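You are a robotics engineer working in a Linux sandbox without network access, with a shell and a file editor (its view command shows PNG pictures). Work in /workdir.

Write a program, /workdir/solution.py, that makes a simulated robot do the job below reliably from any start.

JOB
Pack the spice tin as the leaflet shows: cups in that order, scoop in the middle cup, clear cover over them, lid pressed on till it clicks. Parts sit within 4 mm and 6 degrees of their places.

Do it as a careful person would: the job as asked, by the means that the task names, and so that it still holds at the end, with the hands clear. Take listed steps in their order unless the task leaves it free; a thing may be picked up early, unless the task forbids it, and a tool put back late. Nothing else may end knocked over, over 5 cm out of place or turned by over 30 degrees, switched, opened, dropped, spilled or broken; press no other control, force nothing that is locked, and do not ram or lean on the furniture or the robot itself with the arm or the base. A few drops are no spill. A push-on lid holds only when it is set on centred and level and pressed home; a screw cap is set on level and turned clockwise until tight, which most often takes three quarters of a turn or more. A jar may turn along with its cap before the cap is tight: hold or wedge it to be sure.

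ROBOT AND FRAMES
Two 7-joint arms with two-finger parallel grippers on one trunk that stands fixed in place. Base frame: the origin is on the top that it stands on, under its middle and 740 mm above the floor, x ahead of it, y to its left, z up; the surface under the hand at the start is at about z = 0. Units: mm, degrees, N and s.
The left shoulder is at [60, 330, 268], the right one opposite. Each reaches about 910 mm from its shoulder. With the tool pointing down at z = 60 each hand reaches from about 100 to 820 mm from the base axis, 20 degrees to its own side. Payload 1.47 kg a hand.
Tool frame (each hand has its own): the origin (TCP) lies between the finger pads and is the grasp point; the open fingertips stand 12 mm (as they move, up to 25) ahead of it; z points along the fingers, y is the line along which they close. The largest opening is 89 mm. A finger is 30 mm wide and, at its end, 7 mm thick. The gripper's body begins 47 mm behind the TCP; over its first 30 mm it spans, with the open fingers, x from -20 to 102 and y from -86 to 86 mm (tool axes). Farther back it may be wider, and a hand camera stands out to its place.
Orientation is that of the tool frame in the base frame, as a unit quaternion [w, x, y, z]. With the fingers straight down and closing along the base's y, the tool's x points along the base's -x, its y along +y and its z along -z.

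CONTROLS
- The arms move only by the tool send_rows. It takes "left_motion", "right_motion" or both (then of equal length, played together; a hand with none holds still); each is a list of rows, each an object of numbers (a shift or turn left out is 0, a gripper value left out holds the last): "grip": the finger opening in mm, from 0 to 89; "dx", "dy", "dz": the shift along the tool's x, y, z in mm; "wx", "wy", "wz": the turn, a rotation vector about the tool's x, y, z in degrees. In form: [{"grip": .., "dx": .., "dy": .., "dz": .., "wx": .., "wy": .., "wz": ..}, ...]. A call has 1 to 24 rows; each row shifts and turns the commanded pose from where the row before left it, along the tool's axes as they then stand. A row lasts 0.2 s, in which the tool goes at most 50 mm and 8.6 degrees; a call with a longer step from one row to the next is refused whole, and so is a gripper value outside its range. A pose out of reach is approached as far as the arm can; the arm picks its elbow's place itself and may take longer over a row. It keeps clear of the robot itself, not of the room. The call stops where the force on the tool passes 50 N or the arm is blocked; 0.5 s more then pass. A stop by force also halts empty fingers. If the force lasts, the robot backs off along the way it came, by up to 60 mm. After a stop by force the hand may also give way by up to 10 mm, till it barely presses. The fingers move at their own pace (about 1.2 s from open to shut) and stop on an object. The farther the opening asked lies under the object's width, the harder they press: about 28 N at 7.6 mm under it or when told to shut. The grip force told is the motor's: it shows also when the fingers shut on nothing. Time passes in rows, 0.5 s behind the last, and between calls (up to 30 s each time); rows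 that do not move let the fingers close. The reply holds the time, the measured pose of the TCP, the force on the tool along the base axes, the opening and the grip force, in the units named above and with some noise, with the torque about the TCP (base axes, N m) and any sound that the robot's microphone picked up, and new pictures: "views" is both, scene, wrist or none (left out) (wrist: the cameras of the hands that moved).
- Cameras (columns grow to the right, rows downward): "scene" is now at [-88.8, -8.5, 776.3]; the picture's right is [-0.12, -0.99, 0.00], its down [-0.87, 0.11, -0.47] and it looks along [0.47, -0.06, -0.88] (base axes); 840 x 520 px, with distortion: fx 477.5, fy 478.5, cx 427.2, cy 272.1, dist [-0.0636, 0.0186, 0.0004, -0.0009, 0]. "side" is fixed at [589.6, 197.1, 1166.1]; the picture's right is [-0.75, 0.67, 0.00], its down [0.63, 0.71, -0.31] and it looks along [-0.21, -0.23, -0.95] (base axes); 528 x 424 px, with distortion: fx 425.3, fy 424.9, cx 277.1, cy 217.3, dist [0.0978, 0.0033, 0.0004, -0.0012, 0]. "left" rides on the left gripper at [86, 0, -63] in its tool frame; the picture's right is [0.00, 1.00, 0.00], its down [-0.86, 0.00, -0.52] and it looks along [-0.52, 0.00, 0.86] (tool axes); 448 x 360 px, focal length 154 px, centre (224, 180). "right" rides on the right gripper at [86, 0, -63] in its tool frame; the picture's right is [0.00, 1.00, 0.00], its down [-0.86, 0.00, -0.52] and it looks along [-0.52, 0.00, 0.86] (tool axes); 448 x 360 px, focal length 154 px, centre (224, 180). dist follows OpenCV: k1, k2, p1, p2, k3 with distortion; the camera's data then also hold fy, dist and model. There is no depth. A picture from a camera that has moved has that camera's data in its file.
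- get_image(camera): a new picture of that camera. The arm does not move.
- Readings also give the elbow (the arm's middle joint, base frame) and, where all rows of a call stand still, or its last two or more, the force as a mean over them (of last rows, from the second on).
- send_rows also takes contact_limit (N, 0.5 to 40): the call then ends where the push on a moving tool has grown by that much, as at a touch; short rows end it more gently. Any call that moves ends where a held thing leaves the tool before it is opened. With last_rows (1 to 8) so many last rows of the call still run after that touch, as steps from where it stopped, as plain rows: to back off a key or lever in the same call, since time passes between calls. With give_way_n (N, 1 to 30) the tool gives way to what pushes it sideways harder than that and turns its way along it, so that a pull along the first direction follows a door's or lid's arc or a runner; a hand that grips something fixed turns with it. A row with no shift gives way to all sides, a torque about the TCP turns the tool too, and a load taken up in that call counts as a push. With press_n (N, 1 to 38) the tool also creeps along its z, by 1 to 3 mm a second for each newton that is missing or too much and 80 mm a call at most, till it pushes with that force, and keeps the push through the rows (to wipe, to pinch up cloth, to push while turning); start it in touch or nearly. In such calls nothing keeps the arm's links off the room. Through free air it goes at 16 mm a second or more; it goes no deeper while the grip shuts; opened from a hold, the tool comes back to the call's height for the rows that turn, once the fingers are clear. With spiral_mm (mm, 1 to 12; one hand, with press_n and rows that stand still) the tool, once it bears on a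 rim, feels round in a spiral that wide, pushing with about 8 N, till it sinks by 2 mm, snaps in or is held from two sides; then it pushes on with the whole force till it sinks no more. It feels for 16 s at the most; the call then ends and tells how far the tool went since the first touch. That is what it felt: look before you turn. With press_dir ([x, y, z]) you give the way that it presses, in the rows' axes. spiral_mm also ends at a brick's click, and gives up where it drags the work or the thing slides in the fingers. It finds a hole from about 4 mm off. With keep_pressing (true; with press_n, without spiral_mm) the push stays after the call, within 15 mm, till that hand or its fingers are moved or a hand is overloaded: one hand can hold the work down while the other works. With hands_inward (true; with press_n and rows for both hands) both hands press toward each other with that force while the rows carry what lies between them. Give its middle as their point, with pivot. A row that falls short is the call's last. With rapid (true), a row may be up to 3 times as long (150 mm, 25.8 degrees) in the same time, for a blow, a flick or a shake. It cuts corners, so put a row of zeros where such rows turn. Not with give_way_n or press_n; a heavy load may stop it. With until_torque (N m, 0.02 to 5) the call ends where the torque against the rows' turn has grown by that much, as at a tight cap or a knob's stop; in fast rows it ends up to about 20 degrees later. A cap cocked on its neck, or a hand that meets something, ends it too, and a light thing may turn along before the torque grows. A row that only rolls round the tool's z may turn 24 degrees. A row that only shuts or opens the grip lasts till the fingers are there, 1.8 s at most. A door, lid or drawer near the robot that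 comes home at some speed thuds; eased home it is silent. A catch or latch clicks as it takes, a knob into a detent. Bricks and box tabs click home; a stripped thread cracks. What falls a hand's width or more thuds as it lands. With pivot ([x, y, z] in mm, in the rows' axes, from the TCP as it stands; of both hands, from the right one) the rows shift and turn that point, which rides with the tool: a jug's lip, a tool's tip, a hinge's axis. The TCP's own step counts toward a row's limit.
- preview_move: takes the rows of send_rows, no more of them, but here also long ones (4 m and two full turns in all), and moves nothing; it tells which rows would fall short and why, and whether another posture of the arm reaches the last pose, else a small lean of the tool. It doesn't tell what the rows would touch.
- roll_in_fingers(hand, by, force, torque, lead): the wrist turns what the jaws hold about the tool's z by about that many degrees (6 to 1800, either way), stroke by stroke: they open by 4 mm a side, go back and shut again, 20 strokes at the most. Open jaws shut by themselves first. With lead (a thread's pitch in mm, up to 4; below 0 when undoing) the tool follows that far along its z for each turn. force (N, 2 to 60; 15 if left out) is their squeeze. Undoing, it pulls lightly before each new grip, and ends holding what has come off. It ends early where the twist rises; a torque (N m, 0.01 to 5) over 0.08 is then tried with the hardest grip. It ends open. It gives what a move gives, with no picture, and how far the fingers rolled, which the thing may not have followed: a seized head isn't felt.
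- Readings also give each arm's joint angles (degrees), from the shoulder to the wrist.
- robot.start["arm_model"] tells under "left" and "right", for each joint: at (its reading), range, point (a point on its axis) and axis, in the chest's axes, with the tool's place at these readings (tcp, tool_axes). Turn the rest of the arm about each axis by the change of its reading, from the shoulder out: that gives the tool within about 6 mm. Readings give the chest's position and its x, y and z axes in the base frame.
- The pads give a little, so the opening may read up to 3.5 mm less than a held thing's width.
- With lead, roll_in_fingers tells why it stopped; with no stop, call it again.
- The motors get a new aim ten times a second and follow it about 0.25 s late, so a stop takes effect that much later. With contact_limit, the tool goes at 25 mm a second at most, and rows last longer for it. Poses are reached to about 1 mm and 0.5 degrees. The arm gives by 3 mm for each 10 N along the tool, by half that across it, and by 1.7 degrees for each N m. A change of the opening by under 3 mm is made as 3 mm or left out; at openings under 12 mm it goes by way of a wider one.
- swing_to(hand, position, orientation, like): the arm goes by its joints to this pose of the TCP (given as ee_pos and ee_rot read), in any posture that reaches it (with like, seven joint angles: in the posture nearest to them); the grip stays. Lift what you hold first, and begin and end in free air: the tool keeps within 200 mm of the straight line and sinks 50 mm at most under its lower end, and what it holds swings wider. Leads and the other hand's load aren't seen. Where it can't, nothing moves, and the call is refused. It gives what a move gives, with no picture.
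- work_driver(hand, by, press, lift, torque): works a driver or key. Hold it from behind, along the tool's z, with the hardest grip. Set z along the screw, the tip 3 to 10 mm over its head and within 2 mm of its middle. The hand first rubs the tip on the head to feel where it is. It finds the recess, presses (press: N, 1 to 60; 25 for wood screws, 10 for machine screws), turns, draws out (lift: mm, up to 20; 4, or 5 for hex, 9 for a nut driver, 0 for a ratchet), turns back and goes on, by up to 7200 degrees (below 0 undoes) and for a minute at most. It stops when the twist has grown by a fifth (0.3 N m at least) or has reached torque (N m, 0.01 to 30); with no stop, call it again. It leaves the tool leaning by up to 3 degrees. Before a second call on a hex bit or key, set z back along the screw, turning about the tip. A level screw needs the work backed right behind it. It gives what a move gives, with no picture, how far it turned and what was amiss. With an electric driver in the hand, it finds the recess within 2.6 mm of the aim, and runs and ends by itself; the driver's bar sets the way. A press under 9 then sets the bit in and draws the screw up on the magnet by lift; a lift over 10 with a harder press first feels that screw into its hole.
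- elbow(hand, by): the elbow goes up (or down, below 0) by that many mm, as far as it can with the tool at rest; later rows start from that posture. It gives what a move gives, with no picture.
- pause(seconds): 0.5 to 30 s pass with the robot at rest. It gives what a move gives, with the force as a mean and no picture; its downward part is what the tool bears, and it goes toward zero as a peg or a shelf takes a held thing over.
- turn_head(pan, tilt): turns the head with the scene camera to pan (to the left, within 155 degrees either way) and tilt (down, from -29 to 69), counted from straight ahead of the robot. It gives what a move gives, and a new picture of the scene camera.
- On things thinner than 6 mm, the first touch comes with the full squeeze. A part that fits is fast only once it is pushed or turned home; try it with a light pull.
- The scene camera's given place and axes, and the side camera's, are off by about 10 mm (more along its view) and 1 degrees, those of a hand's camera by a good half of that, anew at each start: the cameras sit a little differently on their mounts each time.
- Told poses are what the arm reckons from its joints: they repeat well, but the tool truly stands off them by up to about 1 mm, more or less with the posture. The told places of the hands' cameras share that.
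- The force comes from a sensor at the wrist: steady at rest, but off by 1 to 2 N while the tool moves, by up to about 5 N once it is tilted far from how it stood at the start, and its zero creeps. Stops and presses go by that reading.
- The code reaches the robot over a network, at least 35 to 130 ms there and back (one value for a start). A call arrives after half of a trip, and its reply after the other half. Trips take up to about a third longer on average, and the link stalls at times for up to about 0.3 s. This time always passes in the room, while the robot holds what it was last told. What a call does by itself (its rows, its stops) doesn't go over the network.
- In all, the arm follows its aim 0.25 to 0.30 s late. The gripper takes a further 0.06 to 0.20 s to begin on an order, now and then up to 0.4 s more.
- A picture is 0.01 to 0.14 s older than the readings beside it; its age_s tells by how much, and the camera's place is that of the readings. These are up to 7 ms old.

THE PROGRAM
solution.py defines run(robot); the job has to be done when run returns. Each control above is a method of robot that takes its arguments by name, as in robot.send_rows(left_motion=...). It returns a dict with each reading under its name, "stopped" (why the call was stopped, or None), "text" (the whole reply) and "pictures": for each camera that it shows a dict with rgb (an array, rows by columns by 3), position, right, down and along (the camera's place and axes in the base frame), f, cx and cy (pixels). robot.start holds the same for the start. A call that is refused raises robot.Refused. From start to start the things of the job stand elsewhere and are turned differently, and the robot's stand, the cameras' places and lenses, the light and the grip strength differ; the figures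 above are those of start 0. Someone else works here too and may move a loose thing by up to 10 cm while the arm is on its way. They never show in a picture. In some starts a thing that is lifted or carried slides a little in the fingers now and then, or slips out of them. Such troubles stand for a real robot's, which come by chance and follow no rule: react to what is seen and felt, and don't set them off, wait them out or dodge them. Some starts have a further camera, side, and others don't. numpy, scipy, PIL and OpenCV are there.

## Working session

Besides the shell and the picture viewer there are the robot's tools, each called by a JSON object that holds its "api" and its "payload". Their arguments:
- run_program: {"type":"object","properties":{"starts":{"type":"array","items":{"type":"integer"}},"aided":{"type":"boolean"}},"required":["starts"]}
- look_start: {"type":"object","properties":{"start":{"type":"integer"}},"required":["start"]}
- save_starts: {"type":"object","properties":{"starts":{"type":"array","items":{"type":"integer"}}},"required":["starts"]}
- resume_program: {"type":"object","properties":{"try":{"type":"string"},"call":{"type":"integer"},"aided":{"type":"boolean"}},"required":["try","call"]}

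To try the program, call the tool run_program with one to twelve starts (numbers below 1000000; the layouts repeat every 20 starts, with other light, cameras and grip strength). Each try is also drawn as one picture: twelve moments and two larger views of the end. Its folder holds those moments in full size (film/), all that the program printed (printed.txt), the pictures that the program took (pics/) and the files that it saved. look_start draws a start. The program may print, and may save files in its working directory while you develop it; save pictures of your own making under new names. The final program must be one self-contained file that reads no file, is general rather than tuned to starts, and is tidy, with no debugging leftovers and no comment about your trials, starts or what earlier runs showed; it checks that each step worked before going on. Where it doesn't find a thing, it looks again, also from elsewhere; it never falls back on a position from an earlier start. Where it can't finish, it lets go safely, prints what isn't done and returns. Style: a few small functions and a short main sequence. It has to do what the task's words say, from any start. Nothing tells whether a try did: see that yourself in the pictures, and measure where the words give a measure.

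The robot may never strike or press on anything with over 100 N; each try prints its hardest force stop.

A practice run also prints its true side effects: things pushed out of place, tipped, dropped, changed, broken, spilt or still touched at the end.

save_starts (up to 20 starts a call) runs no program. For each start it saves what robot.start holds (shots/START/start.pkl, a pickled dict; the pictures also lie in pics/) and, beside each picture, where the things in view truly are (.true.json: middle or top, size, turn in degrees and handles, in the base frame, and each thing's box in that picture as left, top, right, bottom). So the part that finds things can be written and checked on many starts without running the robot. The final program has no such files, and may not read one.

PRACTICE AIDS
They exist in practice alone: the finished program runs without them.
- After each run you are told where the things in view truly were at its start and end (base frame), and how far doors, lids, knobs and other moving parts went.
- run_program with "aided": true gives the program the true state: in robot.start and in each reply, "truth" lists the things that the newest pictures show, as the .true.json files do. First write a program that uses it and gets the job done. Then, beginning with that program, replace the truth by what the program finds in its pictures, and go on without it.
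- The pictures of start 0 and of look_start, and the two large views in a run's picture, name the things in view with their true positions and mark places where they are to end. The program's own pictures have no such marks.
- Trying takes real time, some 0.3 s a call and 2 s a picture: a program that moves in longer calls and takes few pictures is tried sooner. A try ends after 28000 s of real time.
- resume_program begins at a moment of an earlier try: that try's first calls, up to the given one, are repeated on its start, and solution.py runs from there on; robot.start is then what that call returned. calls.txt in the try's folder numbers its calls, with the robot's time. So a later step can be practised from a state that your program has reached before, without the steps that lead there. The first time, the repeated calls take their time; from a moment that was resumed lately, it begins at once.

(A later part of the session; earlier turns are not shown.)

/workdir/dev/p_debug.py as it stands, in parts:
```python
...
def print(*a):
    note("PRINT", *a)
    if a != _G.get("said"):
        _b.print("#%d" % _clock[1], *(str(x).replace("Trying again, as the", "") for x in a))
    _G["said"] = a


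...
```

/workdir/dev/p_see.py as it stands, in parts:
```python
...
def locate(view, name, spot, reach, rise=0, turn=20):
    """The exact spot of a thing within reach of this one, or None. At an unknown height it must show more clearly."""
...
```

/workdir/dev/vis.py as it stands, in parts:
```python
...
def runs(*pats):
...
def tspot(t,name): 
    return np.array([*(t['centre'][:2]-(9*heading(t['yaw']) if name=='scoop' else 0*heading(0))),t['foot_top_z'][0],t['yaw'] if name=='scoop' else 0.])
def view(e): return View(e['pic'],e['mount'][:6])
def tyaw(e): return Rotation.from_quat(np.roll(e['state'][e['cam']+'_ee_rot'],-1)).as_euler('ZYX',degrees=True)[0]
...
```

```bash
cd /workdir; ls runs | tr '\n' ' '; cat dev/s14.py; cat dev/s15.py; cat dev/x_lid.py
```

```text
002_start1 003_start1 004_start1 005_start1 006_start1 007_start1 008_start1 008_start12 008_start18 008_start3 008_start7 008_start9 009_start1 010_start1 011_start1 012_start20 012_start21 012_start22 012_start23 012_start24 012_start25 012_start26 012_start27 012_start28 012_start29 013_start20 013_start23 013_start26 014_start26 015_start20 015_start26 015_start30 015_start31 015_start32 015_start33 015_start34 015_start35 015_start36 015_start37 015_start38 015_start39 016_start33 017_start34 018_start34 019_start34 020_start34 021_start20 022_start40 022_start41 022_start42 022_start44 022_start46 022_start48 022_start50 022_start51 022_start52 022_start53 022_start54 022_start59 023_start40 024_start40 025_start41 026_start41 027_start41 028_start44 029_start43 029_start45 029_start47 029_start48 029_start49 029_start55 029_start56 029_start57 029_start58 029_start60 029_start61 029_start62 from vis import *
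for b,L in runs(*sys.argv[1:]):
    print(b)
    last=None
    for tag in ('aim scoop','align cover','find cover','align lid','END'):
        es=[e for e in L if e['tag']==tag] if tag!='END' else L[-1:]
        if not es: continue
        e=es[0]; T=e['T']; tin=np.array(T['tin']['centre'][:2]); out=[]
        for n in (*CUPS,'cover','lid'):
            t=T[n]; p=tin+(RING_RADIUS*heading(RING[n]) if n in RING else 0); d=np.array(t['centre'][:2])-p
            if np.hypot(*d)>20: continue
            u=heading(RING.get(n,0)); out.append('%s %+.0f%+.0f%s%s'%(n[:3],d@u,d@[-u[1],u[0]],' t%d'%t['tilt'] if t['tilt'] else '',' z%d-%d'%tuple(t['foot_top_z']) if n in('cover','lid') or t['foot_top_z'][1]!=44 else ''))
        print('  %-11s'%tag,'; '.join(out))
from vis import *
for b,L in runs(*sys.argv[1:]):
    for i,e in enumerate(L):
        if e['tag']=='find scoop' and L[i-1]['tag']=='align scoop':
            a,t=L[i-1]['T']['scoop'],e['T']['scoop']; v=view(e); s=tspot(t,'scoop')
            r=locate(v,'scoop',np.array([*s[:2],30,-90]),10)
            tin=e['T']['tin']['centre']
            print(b,e['cam'][0],round(tyaw(e)),'held',a['yaw'],a['tilt'],a['foot_top_z'][0],'after',t['yaw'],t['tilt'],np.subtract(t['centre'],tin)[:2],'seen err',None if r is None else (r-s).round(1), None if r is None else [round(float(edge_score(v,LOOKS['scoop']._replace(edges={k:w}),r[None])[0]),2) for k,w in LOOKS['scoop'].edges.items()])


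def _state(robot, arm):
    robot.get_image(camera=arm.side)
    tin = _true("tin"); out = []
    for n in (*CUPS, "cover", "lid"):
        t = robot.T.get(_NAMES[n])
        if t is None: continue
        d = np.array(t["centre"][:2]) - tin[:2] - (RING_RADIUS * heading(RING[n]) if n in RING else 0)
        if np.hypot(*d) < 20:
            out.append("%s%+.0f%+.0f%s%s" % (n[:2], *d, " t%d" % t["tilt"] if t["tilt"] else "", " z%d-%d" % tuple(t["foot_top_z"]) if n in ("cover", "lid") else ""))
    return "tin %s " % tin[:2] + " ".join(out)


def _run(robot):
    robot.start["arm_model"] = {"left": {"point": [[60, 330, 0]]}, "right": {"point": [[60, -330, 0]]}}
    world = World(robot)
    arm = world.arms[1]
    home = arm.pose.copy()
    arm.load = Load("lid", GRIPS["lid"], arm.axes.T @ np.array([0, 0, -56.8]), 0, home)
    _b.print(_state(robot, arm))
    off, ang = OFF
    pose = arm.pose.copy(); pose[:2] += (_true("tin") - _true("lid"))[:2] + off * heading(ang)
    foot = lower(arm, pose, 34.5)
    r = arm.reply
    _b.print("off", off, ang, "touch %.1f" % foot, r["right_ee_pos"], _state(robot, arm))
    way = np.vstack([[0, 0], 2.5 * heading(np.arange(23) * 32.7).T, [0, 0]])
    for rows, k in (([{"dx": float(x), "dy": float(y)} for x, y in np.diff(way, axis=0)], dict(press_n=3)), ([{}] * 12, dict(press_n=24, **GIVE)), ([{}] * 8, dict(press_n=1, **GIVE))):
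        t0 = r["t"]
        r = arm.send(rows, **k)
        _b.print("  press %.1fs foot %.1f" % (r["t"] - t0, arm.load_spot()[2]), r["right_ee_pos"], r["right_ft_force"], r.get("heard"), (r["stopped"] or "")[30:70], _state(robot, arm))
    arm.settle()
    let_go(world, arm, np.zeros(4))
    _b.print(_state(robot, arm))
    _G["world"].spots["tin"] = np.zeros(4)
```

```bash
cd /workdir/dev; cat > s16.py <<'E'
from vis import *
for b,L in runs(*sys.argv[1:]):
    out=[]
    for i,e in enumerate(L):
        if e['tag']=='align lid' or e['tag']=='align':
            T=e['T']
            if 'lid' not in T or T['lid']['foot_top_z'][0]<50: continue
            v=view(e); c=tspot(T['cover'],'cover'); t=tspot(T['tin'],'tin')
            r=locate(v,'cover',np.array([*t[:2],44,0]),10)
            h=locate(v,'lid',tspot(T['lid'],'lid'),8)
            print(b,e['call'],e['cam'][0],round(tyaw(e)),'cover-tin',(c-t)[:2],'seen-cover',None if r is None else (r-c)[:2],'held err',None if h is None else (h-tspot(T['lid'],'lid'))[:2],'aim err',None if r is None or h is None else (r-t-h+tspot(T['lid'],'lid'))[:2],'tilt',T['lid']['tilt'])
E
python s16.py '029*' '022*'; python logs.py 029_start62 1.5 3 361,363,381,437,439,355
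```

```text
029_start43 318 r -60 cover-tin [1. 0.] seen-cover [0.62 1.56] held err [-0.5  1. ] aim err [2.12 0.56] tilt 1
029_start43 320 r -60 cover-tin [1. 0.] seen-cover [0.06 2.06] held err [2.   1.77] aim err [-0.94  0.29] tilt 0
029_start45 333 r -60 cover-tin [1. 1.] seen-cover [-0.38  0.39] held err [1.12 0.  ] aim err [-0.5   1.39] tilt 0
029_start45 335 r -60 cover-tin [1. 1.] seen-cover [-0.06  0.45] held err [0.82 1.5 ] aim err [ 0.12 -0.05] tilt 0
029_start47 355 r -60 cover-tin [0. 1.] seen-cover [-0.24  1.23] held err [0.   0.61] aim err [-0.24  1.62] tilt 0
029_start47 357 r -60 cover-tin [0. 1.] seen-cover [-0.26  0.89] held err [-0.23  0.11] aim err [-0.03  1.77] tilt 0
029_start48 342 r -45 cover-tin [1. 1.] seen-cover [0.5 0.5] held err None aim err None tilt 3
029_start48 344 r -45 cover-tin [1. 1.] seen-cover [0.38 0.61] held err None aim err None tilt 3
029_start49 335 r -60 cover-tin [0. 1.] seen-cover [-1.18  1.  ] held err [-0.12  0.77] aim err [-1.06  1.23] tilt 0
029_start49 337 r -60 cover-tin [0. 1.] seen-cover [-0.74  1.56] held err [-1.    0.71] aim err [0.26 1.85] tilt 0
029_start55 348 r -45 cover-tin [1. 0.] seen-cover [0.06 1.76] held err [1.23 0.71] aim err [-0.17  1.05] tilt 1
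029_start55 350 r -45 cover-tin [1. 0.] seen-cover [-0.18  1.62] held err [0.79 0.88] aim err [0.03 0.73] tilt 0
029_start56 393 r -60 cover-tin [0. 0.] seen-cover [0.18 0.39] held err [ 1.   -0.39] aim err [-0.82  0.77] tilt 0
029_start56 395 r -60 cover-tin [0. 0.] seen-cover [0.18 0.  ] held err [ 1.18 -0.35] aim err [-1.    0.35] tilt 0
029_start57 364 r -60 cover-tin [0. 0.] seen-cover [-0.12 -1.44] held err [ 0.85 -3.12] aim err [-0.97  1.68] tilt 0
029_start57 366 r -60 cover-tin [0. 0.] seen-cover [-0.44 -1.32] held err [ 0.88 -1.94] aim err [-1.32  0.61] tilt 1
029_start58 375 r -60 cover-tin [0. 0.] seen-cover [0.38 0.82] held err [1.3 1.2] aim err [-0.91 -0.38] tilt 0
029_start58 377 r -60 cover-tin [0. 0.] seen-cover [0.5  1.23] held err [1.24 1.38] aim err [-0.74 -0.14] tilt 0
029_start60 400 r -75 cover-tin [0. 1.] seen-cover [-0.68  0.56] held err [-0.5   0.17] aim err [-0.18  1.39] tilt 0
029_start60 402 r -75 cover-tin [0. 1.] seen-cover [-0.38  0.39] held err [-1.18  0.3 ] aim err [0.79 1.09] tilt 0
029_start61 360 r -60 cover-tin [0. 0.] seen-cover [1.06 0.23] held err [ 1.82 -0.44] aim err [-0.76  0.67] tilt 0
029_start61 362 r -60 cover-tin [0. 0.] seen-cover [0.94 0.56] held err [ 0.88 -0.33] aim err [0.06 0.89] tilt 0
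029_start62 361 r -45 cover-tin [0. 3.] seen-cover [-1.88  1.71] held err [0.44 0.12] aim err [-2.32  4.59] tilt 0
029_start62 363 r -45 cover-tin [0. 3.] seen-cover [-1.68  1.44] held err [0. 0.] aim err [-1.68  4.44] tilt 0
029_start62 398 r -45 cover-tin [0. 3.] seen-cover [-2.18  1.76] held err None aim err None tilt 0
029_start62 400 r -45 cover-tin [0. 3.] seen-cover [-1.94  1.12] held err [-0.26  0.56] aim err [-1.68  3.56] tilt 0
029_start62 435 r -45 cover-tin [0. 2.] seen-cover [-1.82  1.71] held err None aim err None tilt 3
029_start62 437 r -45 cover-tin [0. 2.] seen-cover [-2.    1.74] held err None aim err None tilt 4
029_start62 439 r -45 cover-tin [0. 2.] seen-cover [-2.18  1.76] held err None aim err None tilt 3
029_start62 474 r -45 cover-tin [0. 3.] seen-cover [-2.18  1.  ] held err [0.82 0.44] aim err [-3.    3.56] tilt 0
029_start62 476 r -45 cover-tin [0. 3.] seen-cover [-2.32  0.74] held err [ 0.3  -0.09] aim err [-2.62  3.82] tilt 0
029_start62 504 r -45 cover-tin [0. 3.] seen-cover [-2.32  1.  ] held err None aim err None tilt 1
029_start62 506 r -45 cover-tin [0. 3.] seen-cover [-2.    1.06] held err None aim err None tilt 1
029_start62 540 r -45 cover-tin [0. 3.] seen-cover [-1.94  0.88] held err [0.58 0.41] aim err [-2.52  3.47] tilt 1
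029_start62 542 r -45 cover-tin [0. 3.] seen-cover [-2.    1.26] held err [1. 1.] aim err [-3.    3.26] tilt 1
029_start62 576 r -45 cover-tin [1. 2.] seen-cover [-2.94  1.8 ] held err [-0.18  1.18] aim err [-1.77  2.62] tilt 1
029_start62 578 r -45 cover-tin [1. 2.] seen-cover [-2.38  1.06] held err [0.11 0.38] aim err [-1.5   2.68] tilt 0
029_start62 612 r -45 cover-tin [1. 1.] seen-cover [-1.5   0.68] held err [-0.62 -0.06] aim err [0.12 1.74] tilt 0
029_start62 614 r -45 cover-tin [1. 1.] seen-cover [-1.62  0.5 ] held err [0.38 0.5 ] aim err [-1.  1.] tilt 0
022_start40 408 r -75 cover-tin [0. 0.] seen-cover [-0.18  0.5 ] held err [1.   0.06] aim err [-1.18  0.44] tilt 0
022_start40 410 r -75 cover-tin [0. 0.] seen-cover [-0.24  0.56] held err [0.56 0.5 ] aim err [-0.8   0.06] tilt 0
022_start41 330 r -60 cover-tin [-2.  0.] seen-cover [1.  2.2] held err [2.12 0.33] aim err [-3.12  1.88] tilt 0
022_start41 332 r -60 cover-tin [-2.  0.] seen-cover [0.88 1.77] held err [2.29 0.15] aim err [-3.41  1.61] tilt 0
022_start42 334 r -45 cover-tin [ 0. -1.] seen-cover [-1.82 -1.32] held err [-0.21 -1.26] aim err [-1.62 -1.06] tilt 0
022_start42 336 r -45 cover-tin [ 0. -1.] seen-cover [-1.94 -1.44] held err [-0.86 -2.18] aim err [-1.08 -0.26] tilt 0
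022_start44 349 r -45 cover-tin [ 0. -1.] seen-cover [ 0.26 -0.89] held err [ 0.94 -0.38] aim err [-0.68 -1.51] tilt 0
022_start44 351 r -46 cover-tin [ 0. -1.] seen-cover [ 0.06 -0.67] held err [ 0.76 -0.44] aim err [-0.7  -1.23] tilt 0
022_start46 381 r -60 cover-tin [1. 3.] seen-cover [0.68 0.44] held err [ 1.68 -1.5 ] aim err [0.   4.94] tilt 0
022_start46 383 r -60 cover-tin [1. 3.] seen-cover [0.79 0.33] held err [ 1.26 -0.71] aim err [0.53 4.04] tilt 0
022_start46 410 r -60 cover-tin [1. 2.] seen-cover [0.68 0.11] held err [ 2.24 -0.95] aim err [-0.56  3.06] tilt 1
022_start46 412 r -60 cover-tin [1. 2.] seen-cover [1.06 0.  ] held err [ 1.74 -1.23] aim err [0.32 3.23] tilt 1
022_start46 442 r -60 cover-tin [1. 2.] seen-cover [ 0.62 -0.11] held err [ 1.06 -1.56] aim err [0.56 3.45] tilt 1
022_start46 444 r -60 cover-tin [1. 2.] seen-cover [ 0.68 -0.29] held err [ 1.7  -1.27] aim err [-0.03  2.97] tilt 1
022_start50 393 r -75 cover-tin [ 3. -2.] seen-cover [-1.18  1.27] held err [-0.74 -1.77] aim err [2.56 1.03] tilt 0
022_start50 395 r -75 cover-tin [ 3. -2.] seen-cover [-1.32  1.33] held err [-1.06 -0.38] aim err [ 2.74 -0.29] tilt 1
022_start50 422 r -60 cover-tin [ 3. -1.] seen-cover [-1.74  0.77] held err [0.5  0.89] aim err [ 0.76 -1.12] tilt 1
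022_start50 424 r -60 cover-tin [ 3. -1.] seen-cover [-1.74  0.94] held err [-0.06  0.39] aim err [ 1.32 -0.45] tilt 1
022_start50 454 r -60 cover-tin [ 3. -1.] seen-cover [-1.5   0.17] held err [-0.21 -0.61] aim err [ 1.71 -0.21] tilt 1
022_start50 456 r -61 cover-tin [ 3. -1.] seen-cover [-1.44  0.44] held err [-1.56 -0.61] aim err [3.12 0.05] tilt 1
022_start50 483 r -60 cover-tin [ 1. -1.] seen-cover None held err [-0.06 -0.11] aim err None tilt 0
022_start50 511 r -60 cover-tin [ 1. -1.] seen-cover None held err [-0.74 -0.27] aim err None tilt 0
022_start50 539 r -60 cover-tin [1. 0.] seen-cover None held err [-0.68 -0.32] aim err None tilt 0
022_start50 567 r -60 cover-tin [1. 0.] seen-cover None held err [ 0.62 -1.17] aim err None tilt 0
022_start50 595 r -60 cover-tin [ 1. -1.] seen-cover None held err [-0.32 -1.23] aim err None tilt 1
022_start50 623 r -60 cover-tin [ 1. -1.] seen-cover None held err [ 0.18 -0.35] aim err None tilt 0
022_start51 347 r -60 cover-tin [-1. -1.] seen-cover [0.44 1.11] held err [0.76 0.23] aim err [-1.32 -0.12] tilt 1
022_start51 349 r -60 cover-tin [-1. -1.] seen-cover [0.   1.17] held err [-0.12  0.56] aim err [-0.88 -0.39] tilt 0
022_start52 376 r -60 cover-tin [-2.  3.] seen-cover [-0.2  -0.26] held err [ 0.56 -1.26] aim err [-2.76  4.  ] tilt 0
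022_start52 378 r -60 cover-tin [-2.  3.] seen-cover [ 0.   -0.18] held err [ 0.32 -0.94] aim err [-2.32  3.77] tilt 0
022_start52 408 r -60 cover-tin [-1.  2.] seen-cover [ 0.44 -1.27] held err [-0.06 -0.56] aim err [-0.5   1.29] tilt 0
022_start52 410 r -60 cover-tin [-1.  2.] seen-cover [ 0.68 -1.62] held err [ 0.62 -0.56] aim err [-0.94  0.94] tilt 0
022_start54 313 r -90 cover-tin [-2.  0.] seen-cover [-0.5  -0.26] held err [ 0.21 -1.39] aim err [-2.71  1.13] tilt 0
022_start59 581 l 60 cover-tin [ 1. -1.] seen-cover [0.62 0.26] held err [2.24 0.32] aim err [-0.62 -1.06] tilt 0
```

View /workdir/view/a.png

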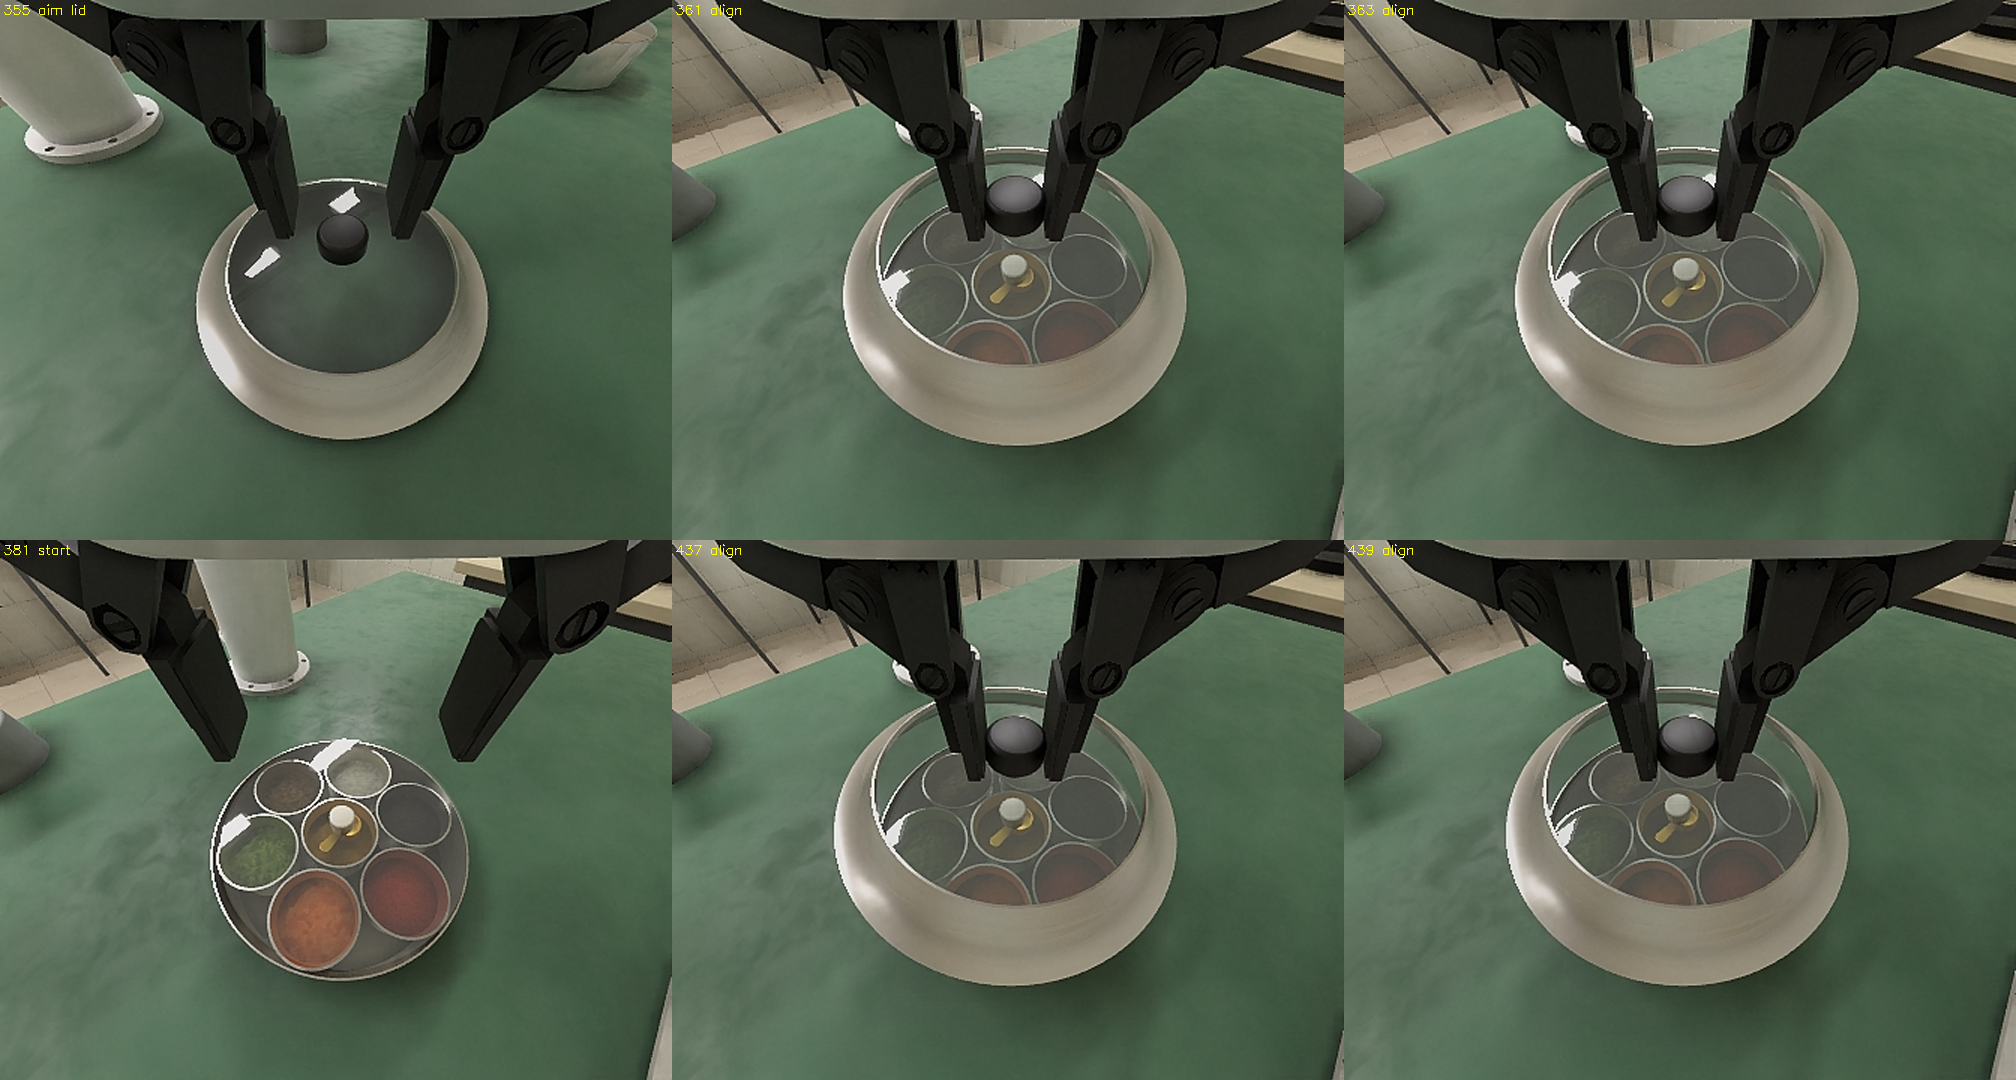

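```bash
cd /workdir/runs/029_start62; sed 's/array//g; s/  */ /g' notes.txt | awk '/PLAN cover/{f=1} /PLAN lid/{f=0} f' | cut -c1-190 | head -60; cd ../../dev; sed -i "s/('aim scoop','align cover','find cover','align lid','END')/('aim scoop','aim cover','aim lid','END')/" s14.py; python s14.py '029*'
```

```text
 358.5 #317 PLAN cover left 17.2 [448.2 676. 31.5 90. 0. ] [340.1 199.3 89.5 90. 0. ] packs
 360.5 #319 follow left [448.2 676. 110. 90. 0. ] miss [-0.3 -0.5 -0.3] 34.4
 360.5 #320 sight cover True [447.9 676. 0. 0. ] err [-0.1 1. 0. 0. ] tilt 0
 361.7 #321 follow left [447.9 676. 75. 90. 0. ] miss [-0.4 0.5 0.4] 34.4
 361.7 #322 sight cover True [448.4 676.2 0. 0. ] err [0.4 1.2 0. 0. ] tilt 0
 364.5 #323 follow left [448.4 676.2 31.5 90. 0. ] miss [0. 0.3 0.5] 34.4
 365.9 #324 grip 5.2 17.7
 367.4 #325 follow left [448.4 676.2 89.5 90. 0. ] miss [ 0.3 0.4 -0.3] 17.7
 371.9 #327 follow left [340.1 199.3 89.5 90. 0. ] miss [-0.4 -0.3 1.6] 17.3
 371.9 #328 tin tin (([1.2, 0.9, 0. , 0. ]), ([1.1, 1.6, 0. , 0. ])) 0
 372.9 #329 follow left [341.2 201.7 89.5 90. 0. ] miss [ 0. -0.1 0.2] 17.3
 372.9 #330 tin tin (([0.8, 0.8, 0. , 0. ]), ([-0.4, -0.1, 0. , 0. ])) 0
 376.4 #332 follow left [341. 201.5 71.1 90. 0. ] FAILED miss [ 0.6 -0.2 4.3] 17.3
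 376.4 #332 lower cover 39 43.31 [1.3, -1.9, -0.3] [-0.08, -0.01, 0.09]
 381.8 #333 press {'press_n': 3} [340.5, 200.7, 74.5] [-3.6, -2.2, 3.4] 17.3 None []
 384.0 #334 press {'press_n': 1, 'give_way_n': 1} [340.5, 200.7, 74.6] [-0.6, 0.6, -0.1] 17.3 None []
 386.1 #336 grip 27.3 27.2
 388.7 #338 follow left [340.5 200.6 110. 90. -0.3] miss [-0.5 0.8 -0.3] 27.2
 390.0 #340 follow left [340.8 200.8 137.3 90. 0. ] miss [-0.1 0.1 0.5] 88.0
 390.0 #341 tin tin (([0.5, 1.3, 0. , 0. ]), ([-0.3, 1.4, 0. , 0. ])) 0
 390.0 #341 sight cover True [340.7 203.4 44. 0. ] err [ 0.7 -0.6 1. 0. ] tilt 2 off place [0.2 1.1 0. 0. ]
 391.0 #342 follow left [340.8 200.8 150. 90. 0. ] miss [-0.3 -0.1 -0.3] 88.0
 394.7 #344 follow left [250. 620. 380. 90. 0.] miss [-1.1 -1.9 1.4] 88.0
 398.1 #346 follow right [ 370. -276. 137.3 -90. 0. ] miss [-1.3 0.6 -0.4] 88.0
 398.1 #347 sight lid True [ 375.5 -273.5 0. 0. ] err [-0.5 0.5 0. 0. ] tilt 0
029_start43
  aim scoop   len +1-0; fen +2-0; cum +0+0; ura -0-1; mus +1-1; chi -0+0; tur +1-1
  aim cover   len +1-0; fen +2-0; cum +0+0; ura -0-1; mus +1-1; chi -0+0; tur +1-1
  aim lid     len +1-0; fen +1-1; cum +0+0; ura -1-2; mus +1-1; chi -0-1; tur +1-1; cov +1+0 z44-60
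  END         len +1-0; fen +1-1; cum +1-1; ura -0-1; mus +2-0; chi -0+0; tur +1+0; cov +1+1 z44-60; lid +0+0 z39-86
029_start45
  aim scoop   len -0-1; fen +0-0; cum -0-0; ura -2-1; mus +1+0; chi +0-1; tur +1-1
  aim cover   len -0-1; fen +0-0; cum -0-0; ura -2-1; mus +1+0; chi +0-1; tur +1-1
  aim lid     len -0-1; fen +0-0; cum -0-0; ura -2-1; mus +1+0; chi +0-1; tur +1-1; cov +1+1 z44-60
  END         len -0-1; fen +1-1; cum +0+0; ura -2+0; mus +1+1; chi -0-1; tur +0-1; cov +0+1 z44-60; lid +0+0 z39-86
029_start47
  aim scoop   len -1+1; fen -1+0; cum +0+0; ura -0-1; mus +0-0; chi -0-1; tur +1+0
  aim cover   len -1+1; fen -1+0; cum +0+0; ura -0-1; mus +0-0; chi -0-1; tur +1+0
  aim lid     len -1+1; fen -1+0; cum +0+0; ura -0-1; mus +0-0; chi -0-1; tur +1+0; cov +0+1 z44-60
  END         len -1+1; fen -1+0; cum +0+0; ura -0-1; mus +0-0; chi +0-1; tur +2+0; cov +0+1 z44-60; lid +0+0 z39-86
029_start48
  aim scoop   len +0+0; fen +1+0; cum +2+0; ura +1+1; mus +0-0; chi +2+0; tur +0+0
  aim cover   len +0+0; fen +1+0; cum +2+0; ura +1+1; mus +0-0; chi +2+0; tur +0+0
  aim lid     len +1-0; fen +2+1; cum +2+0; ura +0+0; mus +0-0; chi +2-1; tur +0-1; cov +1+1 z44-60
  END         len +1-0; fen +2+1; cum +1+1; ura +0+0; mus +0-0; chi +2-1; tur +0-1; cov +1+0 z44-60; lid +0+0 z39-86
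029_start49
  aim scoop   len +0+0; fen +1+1; cum +0+1; ura +0+0; mus +1-1; chi -0+0; tur +1+0
  aim cover   len +0+0; fen +1+1; cum +0+1; ura +0+0; mus +1-1; chi -0+0; tur +1+0
  aim lid     len +0+0; fen +1+1; cum +0+1; ura +0+0; mus +1-1; chi -0+0; tur +1+0; cov +0+1 z44-60
  END         len -1+1; fen +1+1; cum +0+1; ura +1-0; mus +1-1; chi -0+0; tur +1+0; cov +0+2 z44-60; lid +0+0 z39-86
029_start55
  aim scoop   len +0+2; fen +0-0; cum +0+0; ura +1-1; mus +2+2; chi -0+2; tur +1+0
  aim cover   len +0+2; fen +0-0; cum +0+0; ura +1-1; mus +2+2; chi -0+2; tur +1+0
  aim lid     len +1+1; fen +2-0; cum +1+1; ura +0+0; mus +1+1; chi -2+1; tur +0-1; cov +1+0 z44-60
  END         len -0+1; fen +2-0; cum +0+1; ura +0+0; mus +1+1; chi -0+1; tur +0+0; cov +1+1 z44-60; lid +0+0 z39-86
029_start56
  aim scoop   len +1-0; fen +0-0; cum -2+0; ura -2-1; mus +1-1; chi +0+1; tur +1-2
  aim cover   len +1-0; fen +0-0; cum -2+0; ura -2-1; mus +1-1; chi +0+1; tur +1-1
  aim lid     len +2-2; fen +1-1; cum -0+0; ura -1-0; mus +0-0; chi -0+1; tur +0-2; cov +0+0 z44-60
  END         len +1-0; fen -0-1; cum -0+0; ura -1-0; mus +1-1; chi +0+1; tur +0-1; cov +1+1 z44-60; lid +0+0 z39-86
029_start57
  aim scoop   len +2+0; fen -1+0; cum +0+0; ura +0+0; mus -0+1; chi +0+0; tur +0+1
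  aim cover   len +2+0; fen -1+0; cum +0+0; ura +0+0; mus -0+1; chi +0+0; tur +0+1
  aim lid     len +2+0; fen -1+0; cum +0+0; ura +0+0; mus -1+0; chi +0+0; tur +0+1; cov +0+0 z44-60
  END         len +2+0; fen -2+1; cum +0+0; ura +0+0; mus -0+1; chi +2+1; tur +0+1; cov +0+1 z44-60; lid +0+0 z39-86
029_start58
  aim scoop   len +1+1; fen -1-1; cum +0+0; ura +1-3; mus +1+0; chi +0+1; tur +2+1
  aim cover   len +1+1; fen -1-1; cum +0+0; ura +1-3; mus +1+0; chi +0+1; tur +2+1
  aim lid     len +1+1; fen -1-1; cum +0+0; ura +1-3; mus +1+0; chi +0+1; tur +2+1; cov +0+0 z44-60
  END         len +1+1; fen +1-1; cum +0+1; ura +1-1; mus +0-0; chi -0+0; tur +1+0; cov +0-1 z44-60; lid +0+0 z39-86
029_start60
  aim scoop   len +1+1; fen -0-1; cum +0+0; ura +1-1; mus +1+0; chi +0+0; tur +1+0
  aim cover   len +1+1; fen -0-1; cum +0+0; ura +1-1; mus +1+0; chi +0+0; tur +1+0
  aim lid     len +1+1; fen -0-1; cum +0+0; ura +0-2; mus +1+0; chi +2+0; tur +1+0; cov +0+1 z44-60
  END         len +1+1; fen -0-1; cum +0+0; ura +1-1; mus +1+0; chi +0+0; tur +1+0; cov +0+1 z44-60; lid +0+0 z39-86
029_start61
  aim scoop   len -1-0; fen +1+1; cum +2+0; ura +0+0; mus -1-1; chi -0+0; tur +0+0
  aim cover   len -1-0; fen +1+1; cum +2+0; ura +0+0; mus -1-1; chi -0+0; tur +0+0
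  aim lid     len -1-0; fen +1+1; cum +2+0; ura +0+0; mus -1-1; chi -0+0; tur +0+0; cov +0+0 z44-60
  END         len -0-1; fen +1+1; cum +1+1; ura -1+1; mus -1-1; chi -0+0; tur +0+0; cov +0+0 z44-60; lid +0+0 z39-86
029_start62
  aim scoop   len +1+1; fen +0-0; cum -1+1; ura -0-1; mus +0-0; chi +2+0; tur +1+1
  aim cover   len +1+1; fen +0-0; cum -1+1; ura -0-1; mus +0-0; chi +2+0; tur +0+0
  aim lid     len +0+0; fen +1-1; cum +0+0; ura +1-1; mus +0-0; chi +0+0; tur +0+1; cov +0+3 t2 z43-65
  END         len +1+1; fen +0-0; cum +0+1; ura +1-0; mus +1+0; chi +0+0; tur +0+0; cov +0+1 z44-60; lid +0+0 z39-86
```

```bash
cd /workdir/runs; for d in 029_*; do echo $d; sed 's/array//g; s/  */ /g' $d/notes.txt | awk '/lower cover/{f=1;n=0} f{n++; if(n>12||/PLAN/)f=0} f' | grep -E "lower|press|sight cover| tin" | cut -c1-170; done
```

```text
029_start43
 351.3 #291 lower cover 39 44.3 [0.0, 0.1, 0.1] [-0.02, -0.01, 0.02]
 356.7 #292 press {'press_n': 3} [267.9, 2.0, 76.6] [-0.2, 1.5, 4.6] 17.7 None []
 358.9 #293 press {'press_n': 1, 'give_way_n': 1} [267.9, 1.9, 76.6] [0.2, -0.1, 0.3] 17.7 None []
 365.0 #300 tin tin (([0.9, 1.1, 0. , 0. ]), ([-0.5, 0.1, 0. , 0. ])) 0
 365.0 #300 sight cover True [268.4 1.7 44. 0. ] err [0.4 0.7 0. 0. ] tilt 0 off place [ 0.4 -0.4 0. 0. ]
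029_start45
 403.2 #306 lower cover 39 43.9 [-0.5, -0.8, 0.5] [0.12, -0.05, -0.01]
 408.7 #307 press {'press_n': 3} [333.1, 116.4, 75.6] [-0.2, 0.5, 3.0] 17.3 None []
 410.9 #308 press {'press_n': 1, 'give_way_n': 1} [332.9, 116.3, 75.6] [-0.3, -0.4, 0.5] 17.3 None []
 417.9 #315 tin tin (([1.2, 0.1, 0. , 0. ]), ([ 0.1, -0.1, 0. , 0. ])) 0
 417.9 #315 sight cover True [333.6 115.3 44. 0. ] err [ 0.6 -0.7 0. 0. ] tilt 0 off place [0.4 0.2 0. 0. ]
029_start47
 414.4 #328 lower cover 39 44.0 [0.3, -0.6, 0.4] [0.08, 0.04, -0.01]
 419.8 #329 press {'press_n': 3} [331.7, 84.2, 75.4] [-0.3, 0.1, 3.3] 17.6 None []
 422.0 #330 press {'press_n': 1, 'give_way_n': 1} [331.9, 84.0, 75.4] [-0.4, 0.0, 3.1] 17.6 None []
 428.1 #337 tin tin (([0.3, 1.8, 0. , 0. ]), ([0.2, 0.2, 0. , 0. ])) 0
 428.1 #337 sight cover True [332.1 84.2 44. 0. ] err [0.1 1.2 0. 0. ] tilt 0 off place [-0.2 0.3 0. 0. ]
029_start48
 421.2 #315 lower cover 39 44.7 [0.3, -0.3, -0.5] [-0.03, 0.02, -0.01]
 426.6 #316 press {'press_n': 3} [211.1, 94.6, 72.7] [0.5, 0.1, 3.2] 17.0 None []
 429.0 #317 press {'press_n': 1, 'give_way_n': 1} [211.1, 94.6, 72.7] [-0.2, 0.3, 0.0] 17.0 None []
 435.5 #324 tin tin (([-0., 1., 0., 0.]), ([-0.5, 0.5, 0. , 0. ])) 0
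 435.5 #324 sight cover True [211.7 95.5 44. 0. ] err [-0.3 0.5 0. 0. ] tilt 0 off place [0.7 0.5 0. 0. ]
029_start49
 398.4 #308 lower cover 39 44.1 [-0.4, 0.3, -0.5] [-0.01, -0.07, -0.01]
 403.8 #309 press {'press_n': 3} [339.9, 51.7, 76.2] [-1.5, 0.8, 3.7] 17.3 None []
 406.1 #310 press {'press_n': 1, 'give_way_n': 1} [339.9, 51.6, 76.2] [-0.5, 0.9, 2.7] 17.3 None []
 412.4 #317 tin tin (([-0.5, 1. , 0. , 0. ]), ([-0.2, 0.2, 0. , 0. ])) 0
 412.4 #317 sight cover True [339.2 51.6 44. 0. ] err [-0.8 0.6 0. 0. ] tilt 0 off place [-0.3 0.6 0. 0. ]
029_start55
 408.0 #321 lower cover 39 45.5 [0.6, -0.3, -0.5] [0.03, 0.1, 0.0]
 413.4 #322 press {'press_n': 3} [244.9, 150.6, 74.8] [-0.2, 0.4, 3.2] 17.3 None []
 415.6 #323 press {'press_n': 1, 'give_way_n': 1} [244.8, 150.6, 74.8] [0.7, 0.0, 0.0] 17.3 None []
 421.8 #330 tin tin (([0.5, 0.5, 0. , 0. ]), ([0.3, 0.2, 0. , 0. ])) 0
 421.8 #330 sight cover True [245.6 150.6 44. 0. ] err [0.6 0.6 0. 0. ] tilt 0 off place [1. 0.1 0. 0. ]
029_start56
 463.0 #350 lower cover 39 47.4 [0.1, 0.4, -0.8] [-0.05, 0.02, 0.01]
 468.4 #351 press {'press_n': 3} [342.9, -0.4, 75.1] [-0.7, 2.0, 2.6] 17.2 None []
 470.7 #352 press {'press_n': 1, 'give_way_n': 1} [342.0, -0.0, 75.2] [0.2, 0.7, -0.3] 17.2 None []
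 477.4 #359 tin tin (([ 0.2, -1. , 0. , 0. ]), ([-0.4, -0.3, 0. , 0. ])) 0
 477.4 #359 sight cover True [342.5 -1.3 44. 0. ] err [ 0.5 -1.3 0. 0. ] tilt 0 off place [ 0.3 -0.3 0. 0. ]
029_start57
 418.4 #337 lower cover 39 44.1 [0.0, 0.0, 0.8] [-0.03, 0.02, 0.01]
 423.8 #338 press {'press_n': 3} [339.2, -0.5, 75.5] [0.8, 0.9, 4.4] 17.2 None []
 426.0 #339 press {'press_n': 1, 'give_way_n': 1} [339.2, -0.4, 76.2] [0.4, 0.0, 0.3] 17.2 None []
 432.0 #346 tin tin (([-0.6, -0.2, 0. , 0. ]), ([ 0.1, -0.1, 0. , 0. ])) 0
 432.0 #346 sight cover True [338.8 -0.1 44. 0. ] err [-1.2 -0.1 0. 0. ] tilt 0 off place [-0.6 0.1 0. 0. ]
029_start58
 430.7 #329 lower cover 39 43.0 [0.6, -0.4, 0.2] [0.03, 0.04, 0.0]
 436.1 #330 press {'press_n': 3} [321.1, -22.4, 74.3] [0.1, -0.4, 0.4] 17.2 None []
 438.3 #331 press {'press_n': 1, 'give_way_n': 1} [321.4, -22.2, 74.3] [0.0, -0.2, 0.1] 17.2 None []
 444.0 #338 tin tin (([ 1.1, -0.5, 0. , 0. ]), ([0.1, 0.1, 0. , 0. ])) 0
 444.0 #338 sight cover True [321.4 -21.9 44. 0. ] err [ 0.4 -0.9 0. 0. ] tilt 0 off place [-0.7 -0.4 0. 0. ]
029_start60
 471.7 #373 lower cover 39 44.2 [0.0, -0.2, 0.9] [-0.03, -0.02, 0.02]
 477.1 #374 press {'press_n': 3} [366.2, -73.8, 75.7] [-0.8, 0.5, 3.9] 17.7 None []
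 479.3 #375 press {'press_n': 1, 'give_way_n': 1} [365.5, -74.0, 76.4] [-0.1, -0.1, 0.4] 17.7 None []
 485.6 #382 tin tin (([-0.8, 1.2, 0. , 0. ]), ([-0.1, 0.3, 0. , 0. ])) 0
 485.6 #382 sight cover True [364.9 -73.5 44. 0. ] err [-1.1 0.5 0. 0. ] tilt 0 off place [-0.3 0.2 0. 0. ]
029_start61
 422.8 #333 lower cover 39 43.8 [0.4, -0.1, -0.4] [0.02, 0.04, 0.01]
 428.2 #334 press {'press_n': 3} [374.8, 81.9, 75.4] [0.3, 1.1, 2.8] 17.2 None []
 430.5 #335 press {'press_n': 1, 'give_way_n': 1} [374.6, 81.1, 75.3] [0.2, 0.1, 0.0] 17.2 None []
 437.4 #342 tin tin (([ 0.5, -0.1, 0. , 0. ]), ([-0.1, 0.2, 0. , 0. ])) 0
 437.4 #342 sight cover True [375.1 81.5 44. 0. ] err [ 1.1 -0.5 0. 0. ] tilt 0 off place [ 0.7 -0.4 0. 0. ]
029_start62
 376.4 #332 lower cover 39 43.31 [1.3, -1.9, -0.3] [-0.08, -0.01, 0.09]
 381.8 #333 press {'press_n': 3} [340.5, 200.7, 74.5] [-3.6, -2.2, 3.4] 17.3 None []
 384.0 #334 press {'press_n': 1, 'give_way_n': 1} [340.5, 200.7, 74.6] [-0.6, 0.6, -0.1] 17.3 None []
 390.0 #341 tin tin (([0.5, 1.3, 0. , 0. ]), ([-0.3, 1.4, 0. , 0. ])) 0
 390.0 #341 sight cover True [340.7 203.4 44. 0. ] err [ 0.7 -0.6 1. 0. ] tilt 2 off place [0.2 1.1 0. 0. ]
```

```bash
cd /workdir/runs; for d in 029_* 028*; do echo $d; sed 's/array//g; s/  */ /g' $d/notes.txt | tac | awk '{print} /lower lid/{exit}' | tac | grep -E "lower|press|HEARD|grip|STOPPED" | cut -c1-130; done
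```

```text
029_start43
 392.1 #322 lower lid 34.5 41.3 [-0.9, -2.9, -2.3] [-0.08, -0.03, -0.01]
 397.5 #323 press {'press_n': 3} [267.4, 2.5, 97.1] [-0.8, -2.8, -1.8] 27.6 None []
 400.5 #324 HEARD snap
 400.5 #324 press {'press_n': 24, 'give_way_n': 2} [266.4, 1.8, 91.3] [-0.9, -1.0, 19.0] 27.6 None []
 402.7 #325 press {'press_n': 1, 'give_way_n': 1} [265.0, -0.0, 91.2] [0.1, 0.3, 0.3] 27.6 None []
 404.9 #327 grip 41.6 41.7
029_start45
 446.5 #337 lower lid 34.5 40.7 [-0.2, -2.6, -1.8] [-0.03, -0.11, -0.01]
 452.0 #338 press {'press_n': 3} [332.0, 116.2, 96.8] [0.3, -2.5, 0.4] 27.5 None []
 455.0 #339 HEARD snap
 455.0 #339 press {'press_n': 24, 'give_way_n': 2} [331.7, 116.0, 91.4] [-0.9, -1.8, 20.5] 27.5 None []
 457.3 #340 press {'press_n': 1, 'give_way_n': 1} [331.0, 114.8, 91.7] [-2.8, -0.7, 1.5] 27.5 None []
 459.6 #342 grip 41.5 41.6
029_start47
 456.2 #359 lower lid 34.5 40.91 [1.1, -2.0, -2.0] [-0.12, -0.01, -0.01]
 461.6 #360 press {'press_n': 3} [331.7, 83.8, 96.9] [1.0, -2.2, -0.5] 27.5 None []
 464.6 #361 HEARD snap
 464.6 #361 press {'press_n': 24, 'give_way_n': 2} [331.7, 83.4, 94.5] [-0.6, -1.9, 21.7] 27.5 None []
 466.8 #362 press {'press_n': 1, 'give_way_n': 1} [330.7, 81.9, 94.3] [1.4, 2.5, -0.7] 27.5 None []
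 469.0 #364 grip 41.5 41.6
029_start48
 465.4 #346 lower lid 34.5 44.4 [-0.6, 0.3, -2.3] [-0.05, -0.08, 0.01]
 470.9 #347 press {'press_n': 3} [210.6, 93.0, 99.3] [-0.1, 0.2, 2.4] 27.8 None []
 474.0 #348 HEARD snap
 474.0 #348 press {'press_n': 24, 'give_way_n': 2} [210.8, 93.2, 92.9] [-2.5, -3.0, 21.0] 27.8 None []
 476.3 #349 press {'press_n': 1, 'give_way_n': 1} [209.7, 90.3, 92.9] [-0.3, -0.1, -0.5] 27.8 None []
 478.6 #351 grip 41.8 41.4
029_start49
 440.5 #339 lower lid 34.5 41.5 [0.1, -1.0, -2.0] [-0.11, 0.01, 0.0]
 445.9 #340 press {'press_n': 3} [339.7, 51.7, 96.7] [-1.0, -2.9, 1.2] 28.2 None []
 449.0 #341 HEARD snap
 449.0 #341 press {'press_n': 24, 'give_way_n': 2} [339.2, 51.4, 94.5] [0.0, 0.3, 19.6] 27.5 None []
 451.2 #342 press {'press_n': 1, 'give_way_n': 1} [338.2, 49.3, 94.6] [-1.6, -0.7, 1.7] 27.5 None []
 453.5 #344 grip 41.5 41.6
029_start55
 449.7 #352 lower lid 34.5 40.5 [0.5, -1.7, -2.1] [-0.2, 0.11, 0.01]
 455.1 #353 press {'press_n': 3} [243.8, 150.7, 97.1] [-0.5, -0.8, -0.1] 28.2 None []
 458.2 #354 HEARD snap
 458.2 #354 press {'press_n': 24, 'give_way_n': 2} [242.9, 151.0, 91.2] [0.0, -0.8, 21.1] 27.5 None []
 460.4 #355 press {'press_n': 1, 'give_way_n': 1} [242.2, 148.7, 91.1] [1.3, 1.9, -0.1] 27.5 None []
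 462.6 #357 grip 41.5 41.6
029_start56
 519.4 #397 lower lid 34.5 40.3 [-0.3, -0.1, -1.9] [-0.02, -0.05, 0.01]
 524.9 #398 press {'press_n': 3} [341.6, 0.1, 96.6] [0.2, -0.1, -0.7] 27.6 None []
 527.9 #399 HEARD snap
 527.9 #399 press {'press_n': 24, 'give_way_n': 2} [341.5, -0.2, 95.3] [-0.9, -1.5, 21.0] 27.6 None []
 530.1 #400 press {'press_n': 1, 'give_way_n': 1} [339.7, -2.0, 95.4] [0.2, 0.5, 0.2] 27.6 None []
 532.4 #402 grip 41.6 41.6
029_start57
 458.6 #368 lower lid 34.5 42.3 [1.0, -2.0, -1.9] [0.06, -0.07, 0.04]
 464.0 #369 press {'press_n': 3} [340.2, -0.2, 97.1] [0.8, -2.4, 2.2] 28.1 None []
 466.9 #370 HEARD snap
 466.9 #370 press {'press_n': 24, 'give_way_n': 2} [339.9, -0.1, 91.4] [-1.0, -3.2, 21.7] 27.6 None []
 469.1 #371 press {'press_n': 1, 'give_way_n': 1} [338.5, -2.2, 91.4] [-2.2, 0.7, -1.4] 27.6 None []
 471.3 #373 grip 41.6 41.6
029_start58
 489.0 #379 lower lid 34.5 40.7 [0.1, 0.8, -0.7] [-0.07, -0.01, 0.01]
 494.4 #380 press {'press_n': 3} [321.4, -21.4, 97.1] [0.4, 0.5, -0.4] 27.7 None []
 497.4 #381 HEARD snap
 497.4 #381 press {'press_n': 24, 'give_way_n': 2} [322.3, -21.1, 95.4] [-0.2, -0.1, 20.0] 27.7 None []
 499.5 #382 press {'press_n': 1, 'give_way_n': 1} [319.8, -22.6, 95.3] [0.1, 0.7, 0.1] 27.7 None []
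 501.7 #384 grip 41.7 41.6
029_start60
 513.5 #404 lower lid 34.5 41.0 [-0.4, -0.3, -2.2] [-0.05, -0.02, -0.01]
 518.9 #405 press {'press_n': 3} [366.0, -73.5, 96.7] [-0.5, -0.1, -0.3] 28.1 None []
 521.9 #406 HEARD snap
 521.9 #406 press {'press_n': 24, 'give_way_n': 2} [365.6, -73.2, 91.1] [-3.1, -0.9, 23.8] 27.6 None []
 524.2 #407 press {'press_n': 1, 'give_way_n': 1} [363.4, -75.3, 91.3] [-1.9, -2.5, 4.0] 27.6 None []
 527.3 #409 grip 41.6 41.6
029_start61
 465.9 #364 lower lid 34.5 40.5 [-0.4, 0.2, -1.7] [-0.07, -0.08, -0.01]
 471.4 #365 press {'press_n': 3} [374.8, 82.1, 96.8] [-0.9, -0.6, 0.2] 27.9 None []
 474.5 #366 HEARD snap
 474.5 #366 press {'press_n': 24, 'give_way_n': 2} [374.0, 82.1, 92.2] [-1.7, -1.5, 20.2] 27.6 None []
 476.7 #367 press {'press_n': 1, 'give_way_n': 1} [372.8, 80.5, 92.3] [0.8, 1.6, -2.0] 27.6 None []
 479.0 #369 grip 41.6 41.6
029_start62
 745.1 #616 lower lid 34.5 43.27 [2.4, -2.1, -1.7] [-0.05, 0.05, -0.01]
 750.5 #617 press {'press_n': 3} [338.6, 203.4, 100.0] [2.1, -1.8, 0.4] 27.2 None []
 753.5 #618 HEARD snap
 753.5 #618 press {'press_n': 24, 'give_way_n': 2} [339.1, 202.9, 98.6] [2.2, 0.1, 21.0] 27.2 None []
 755.7 #619 press {'press_n': 1, 'give_way_n': 1} [338.6, 202.0, 98.6] [-1.0, -2.0, 1.3] 27.2 None []
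 757.9 #621 grip 41.2 40.9
028_start44
```

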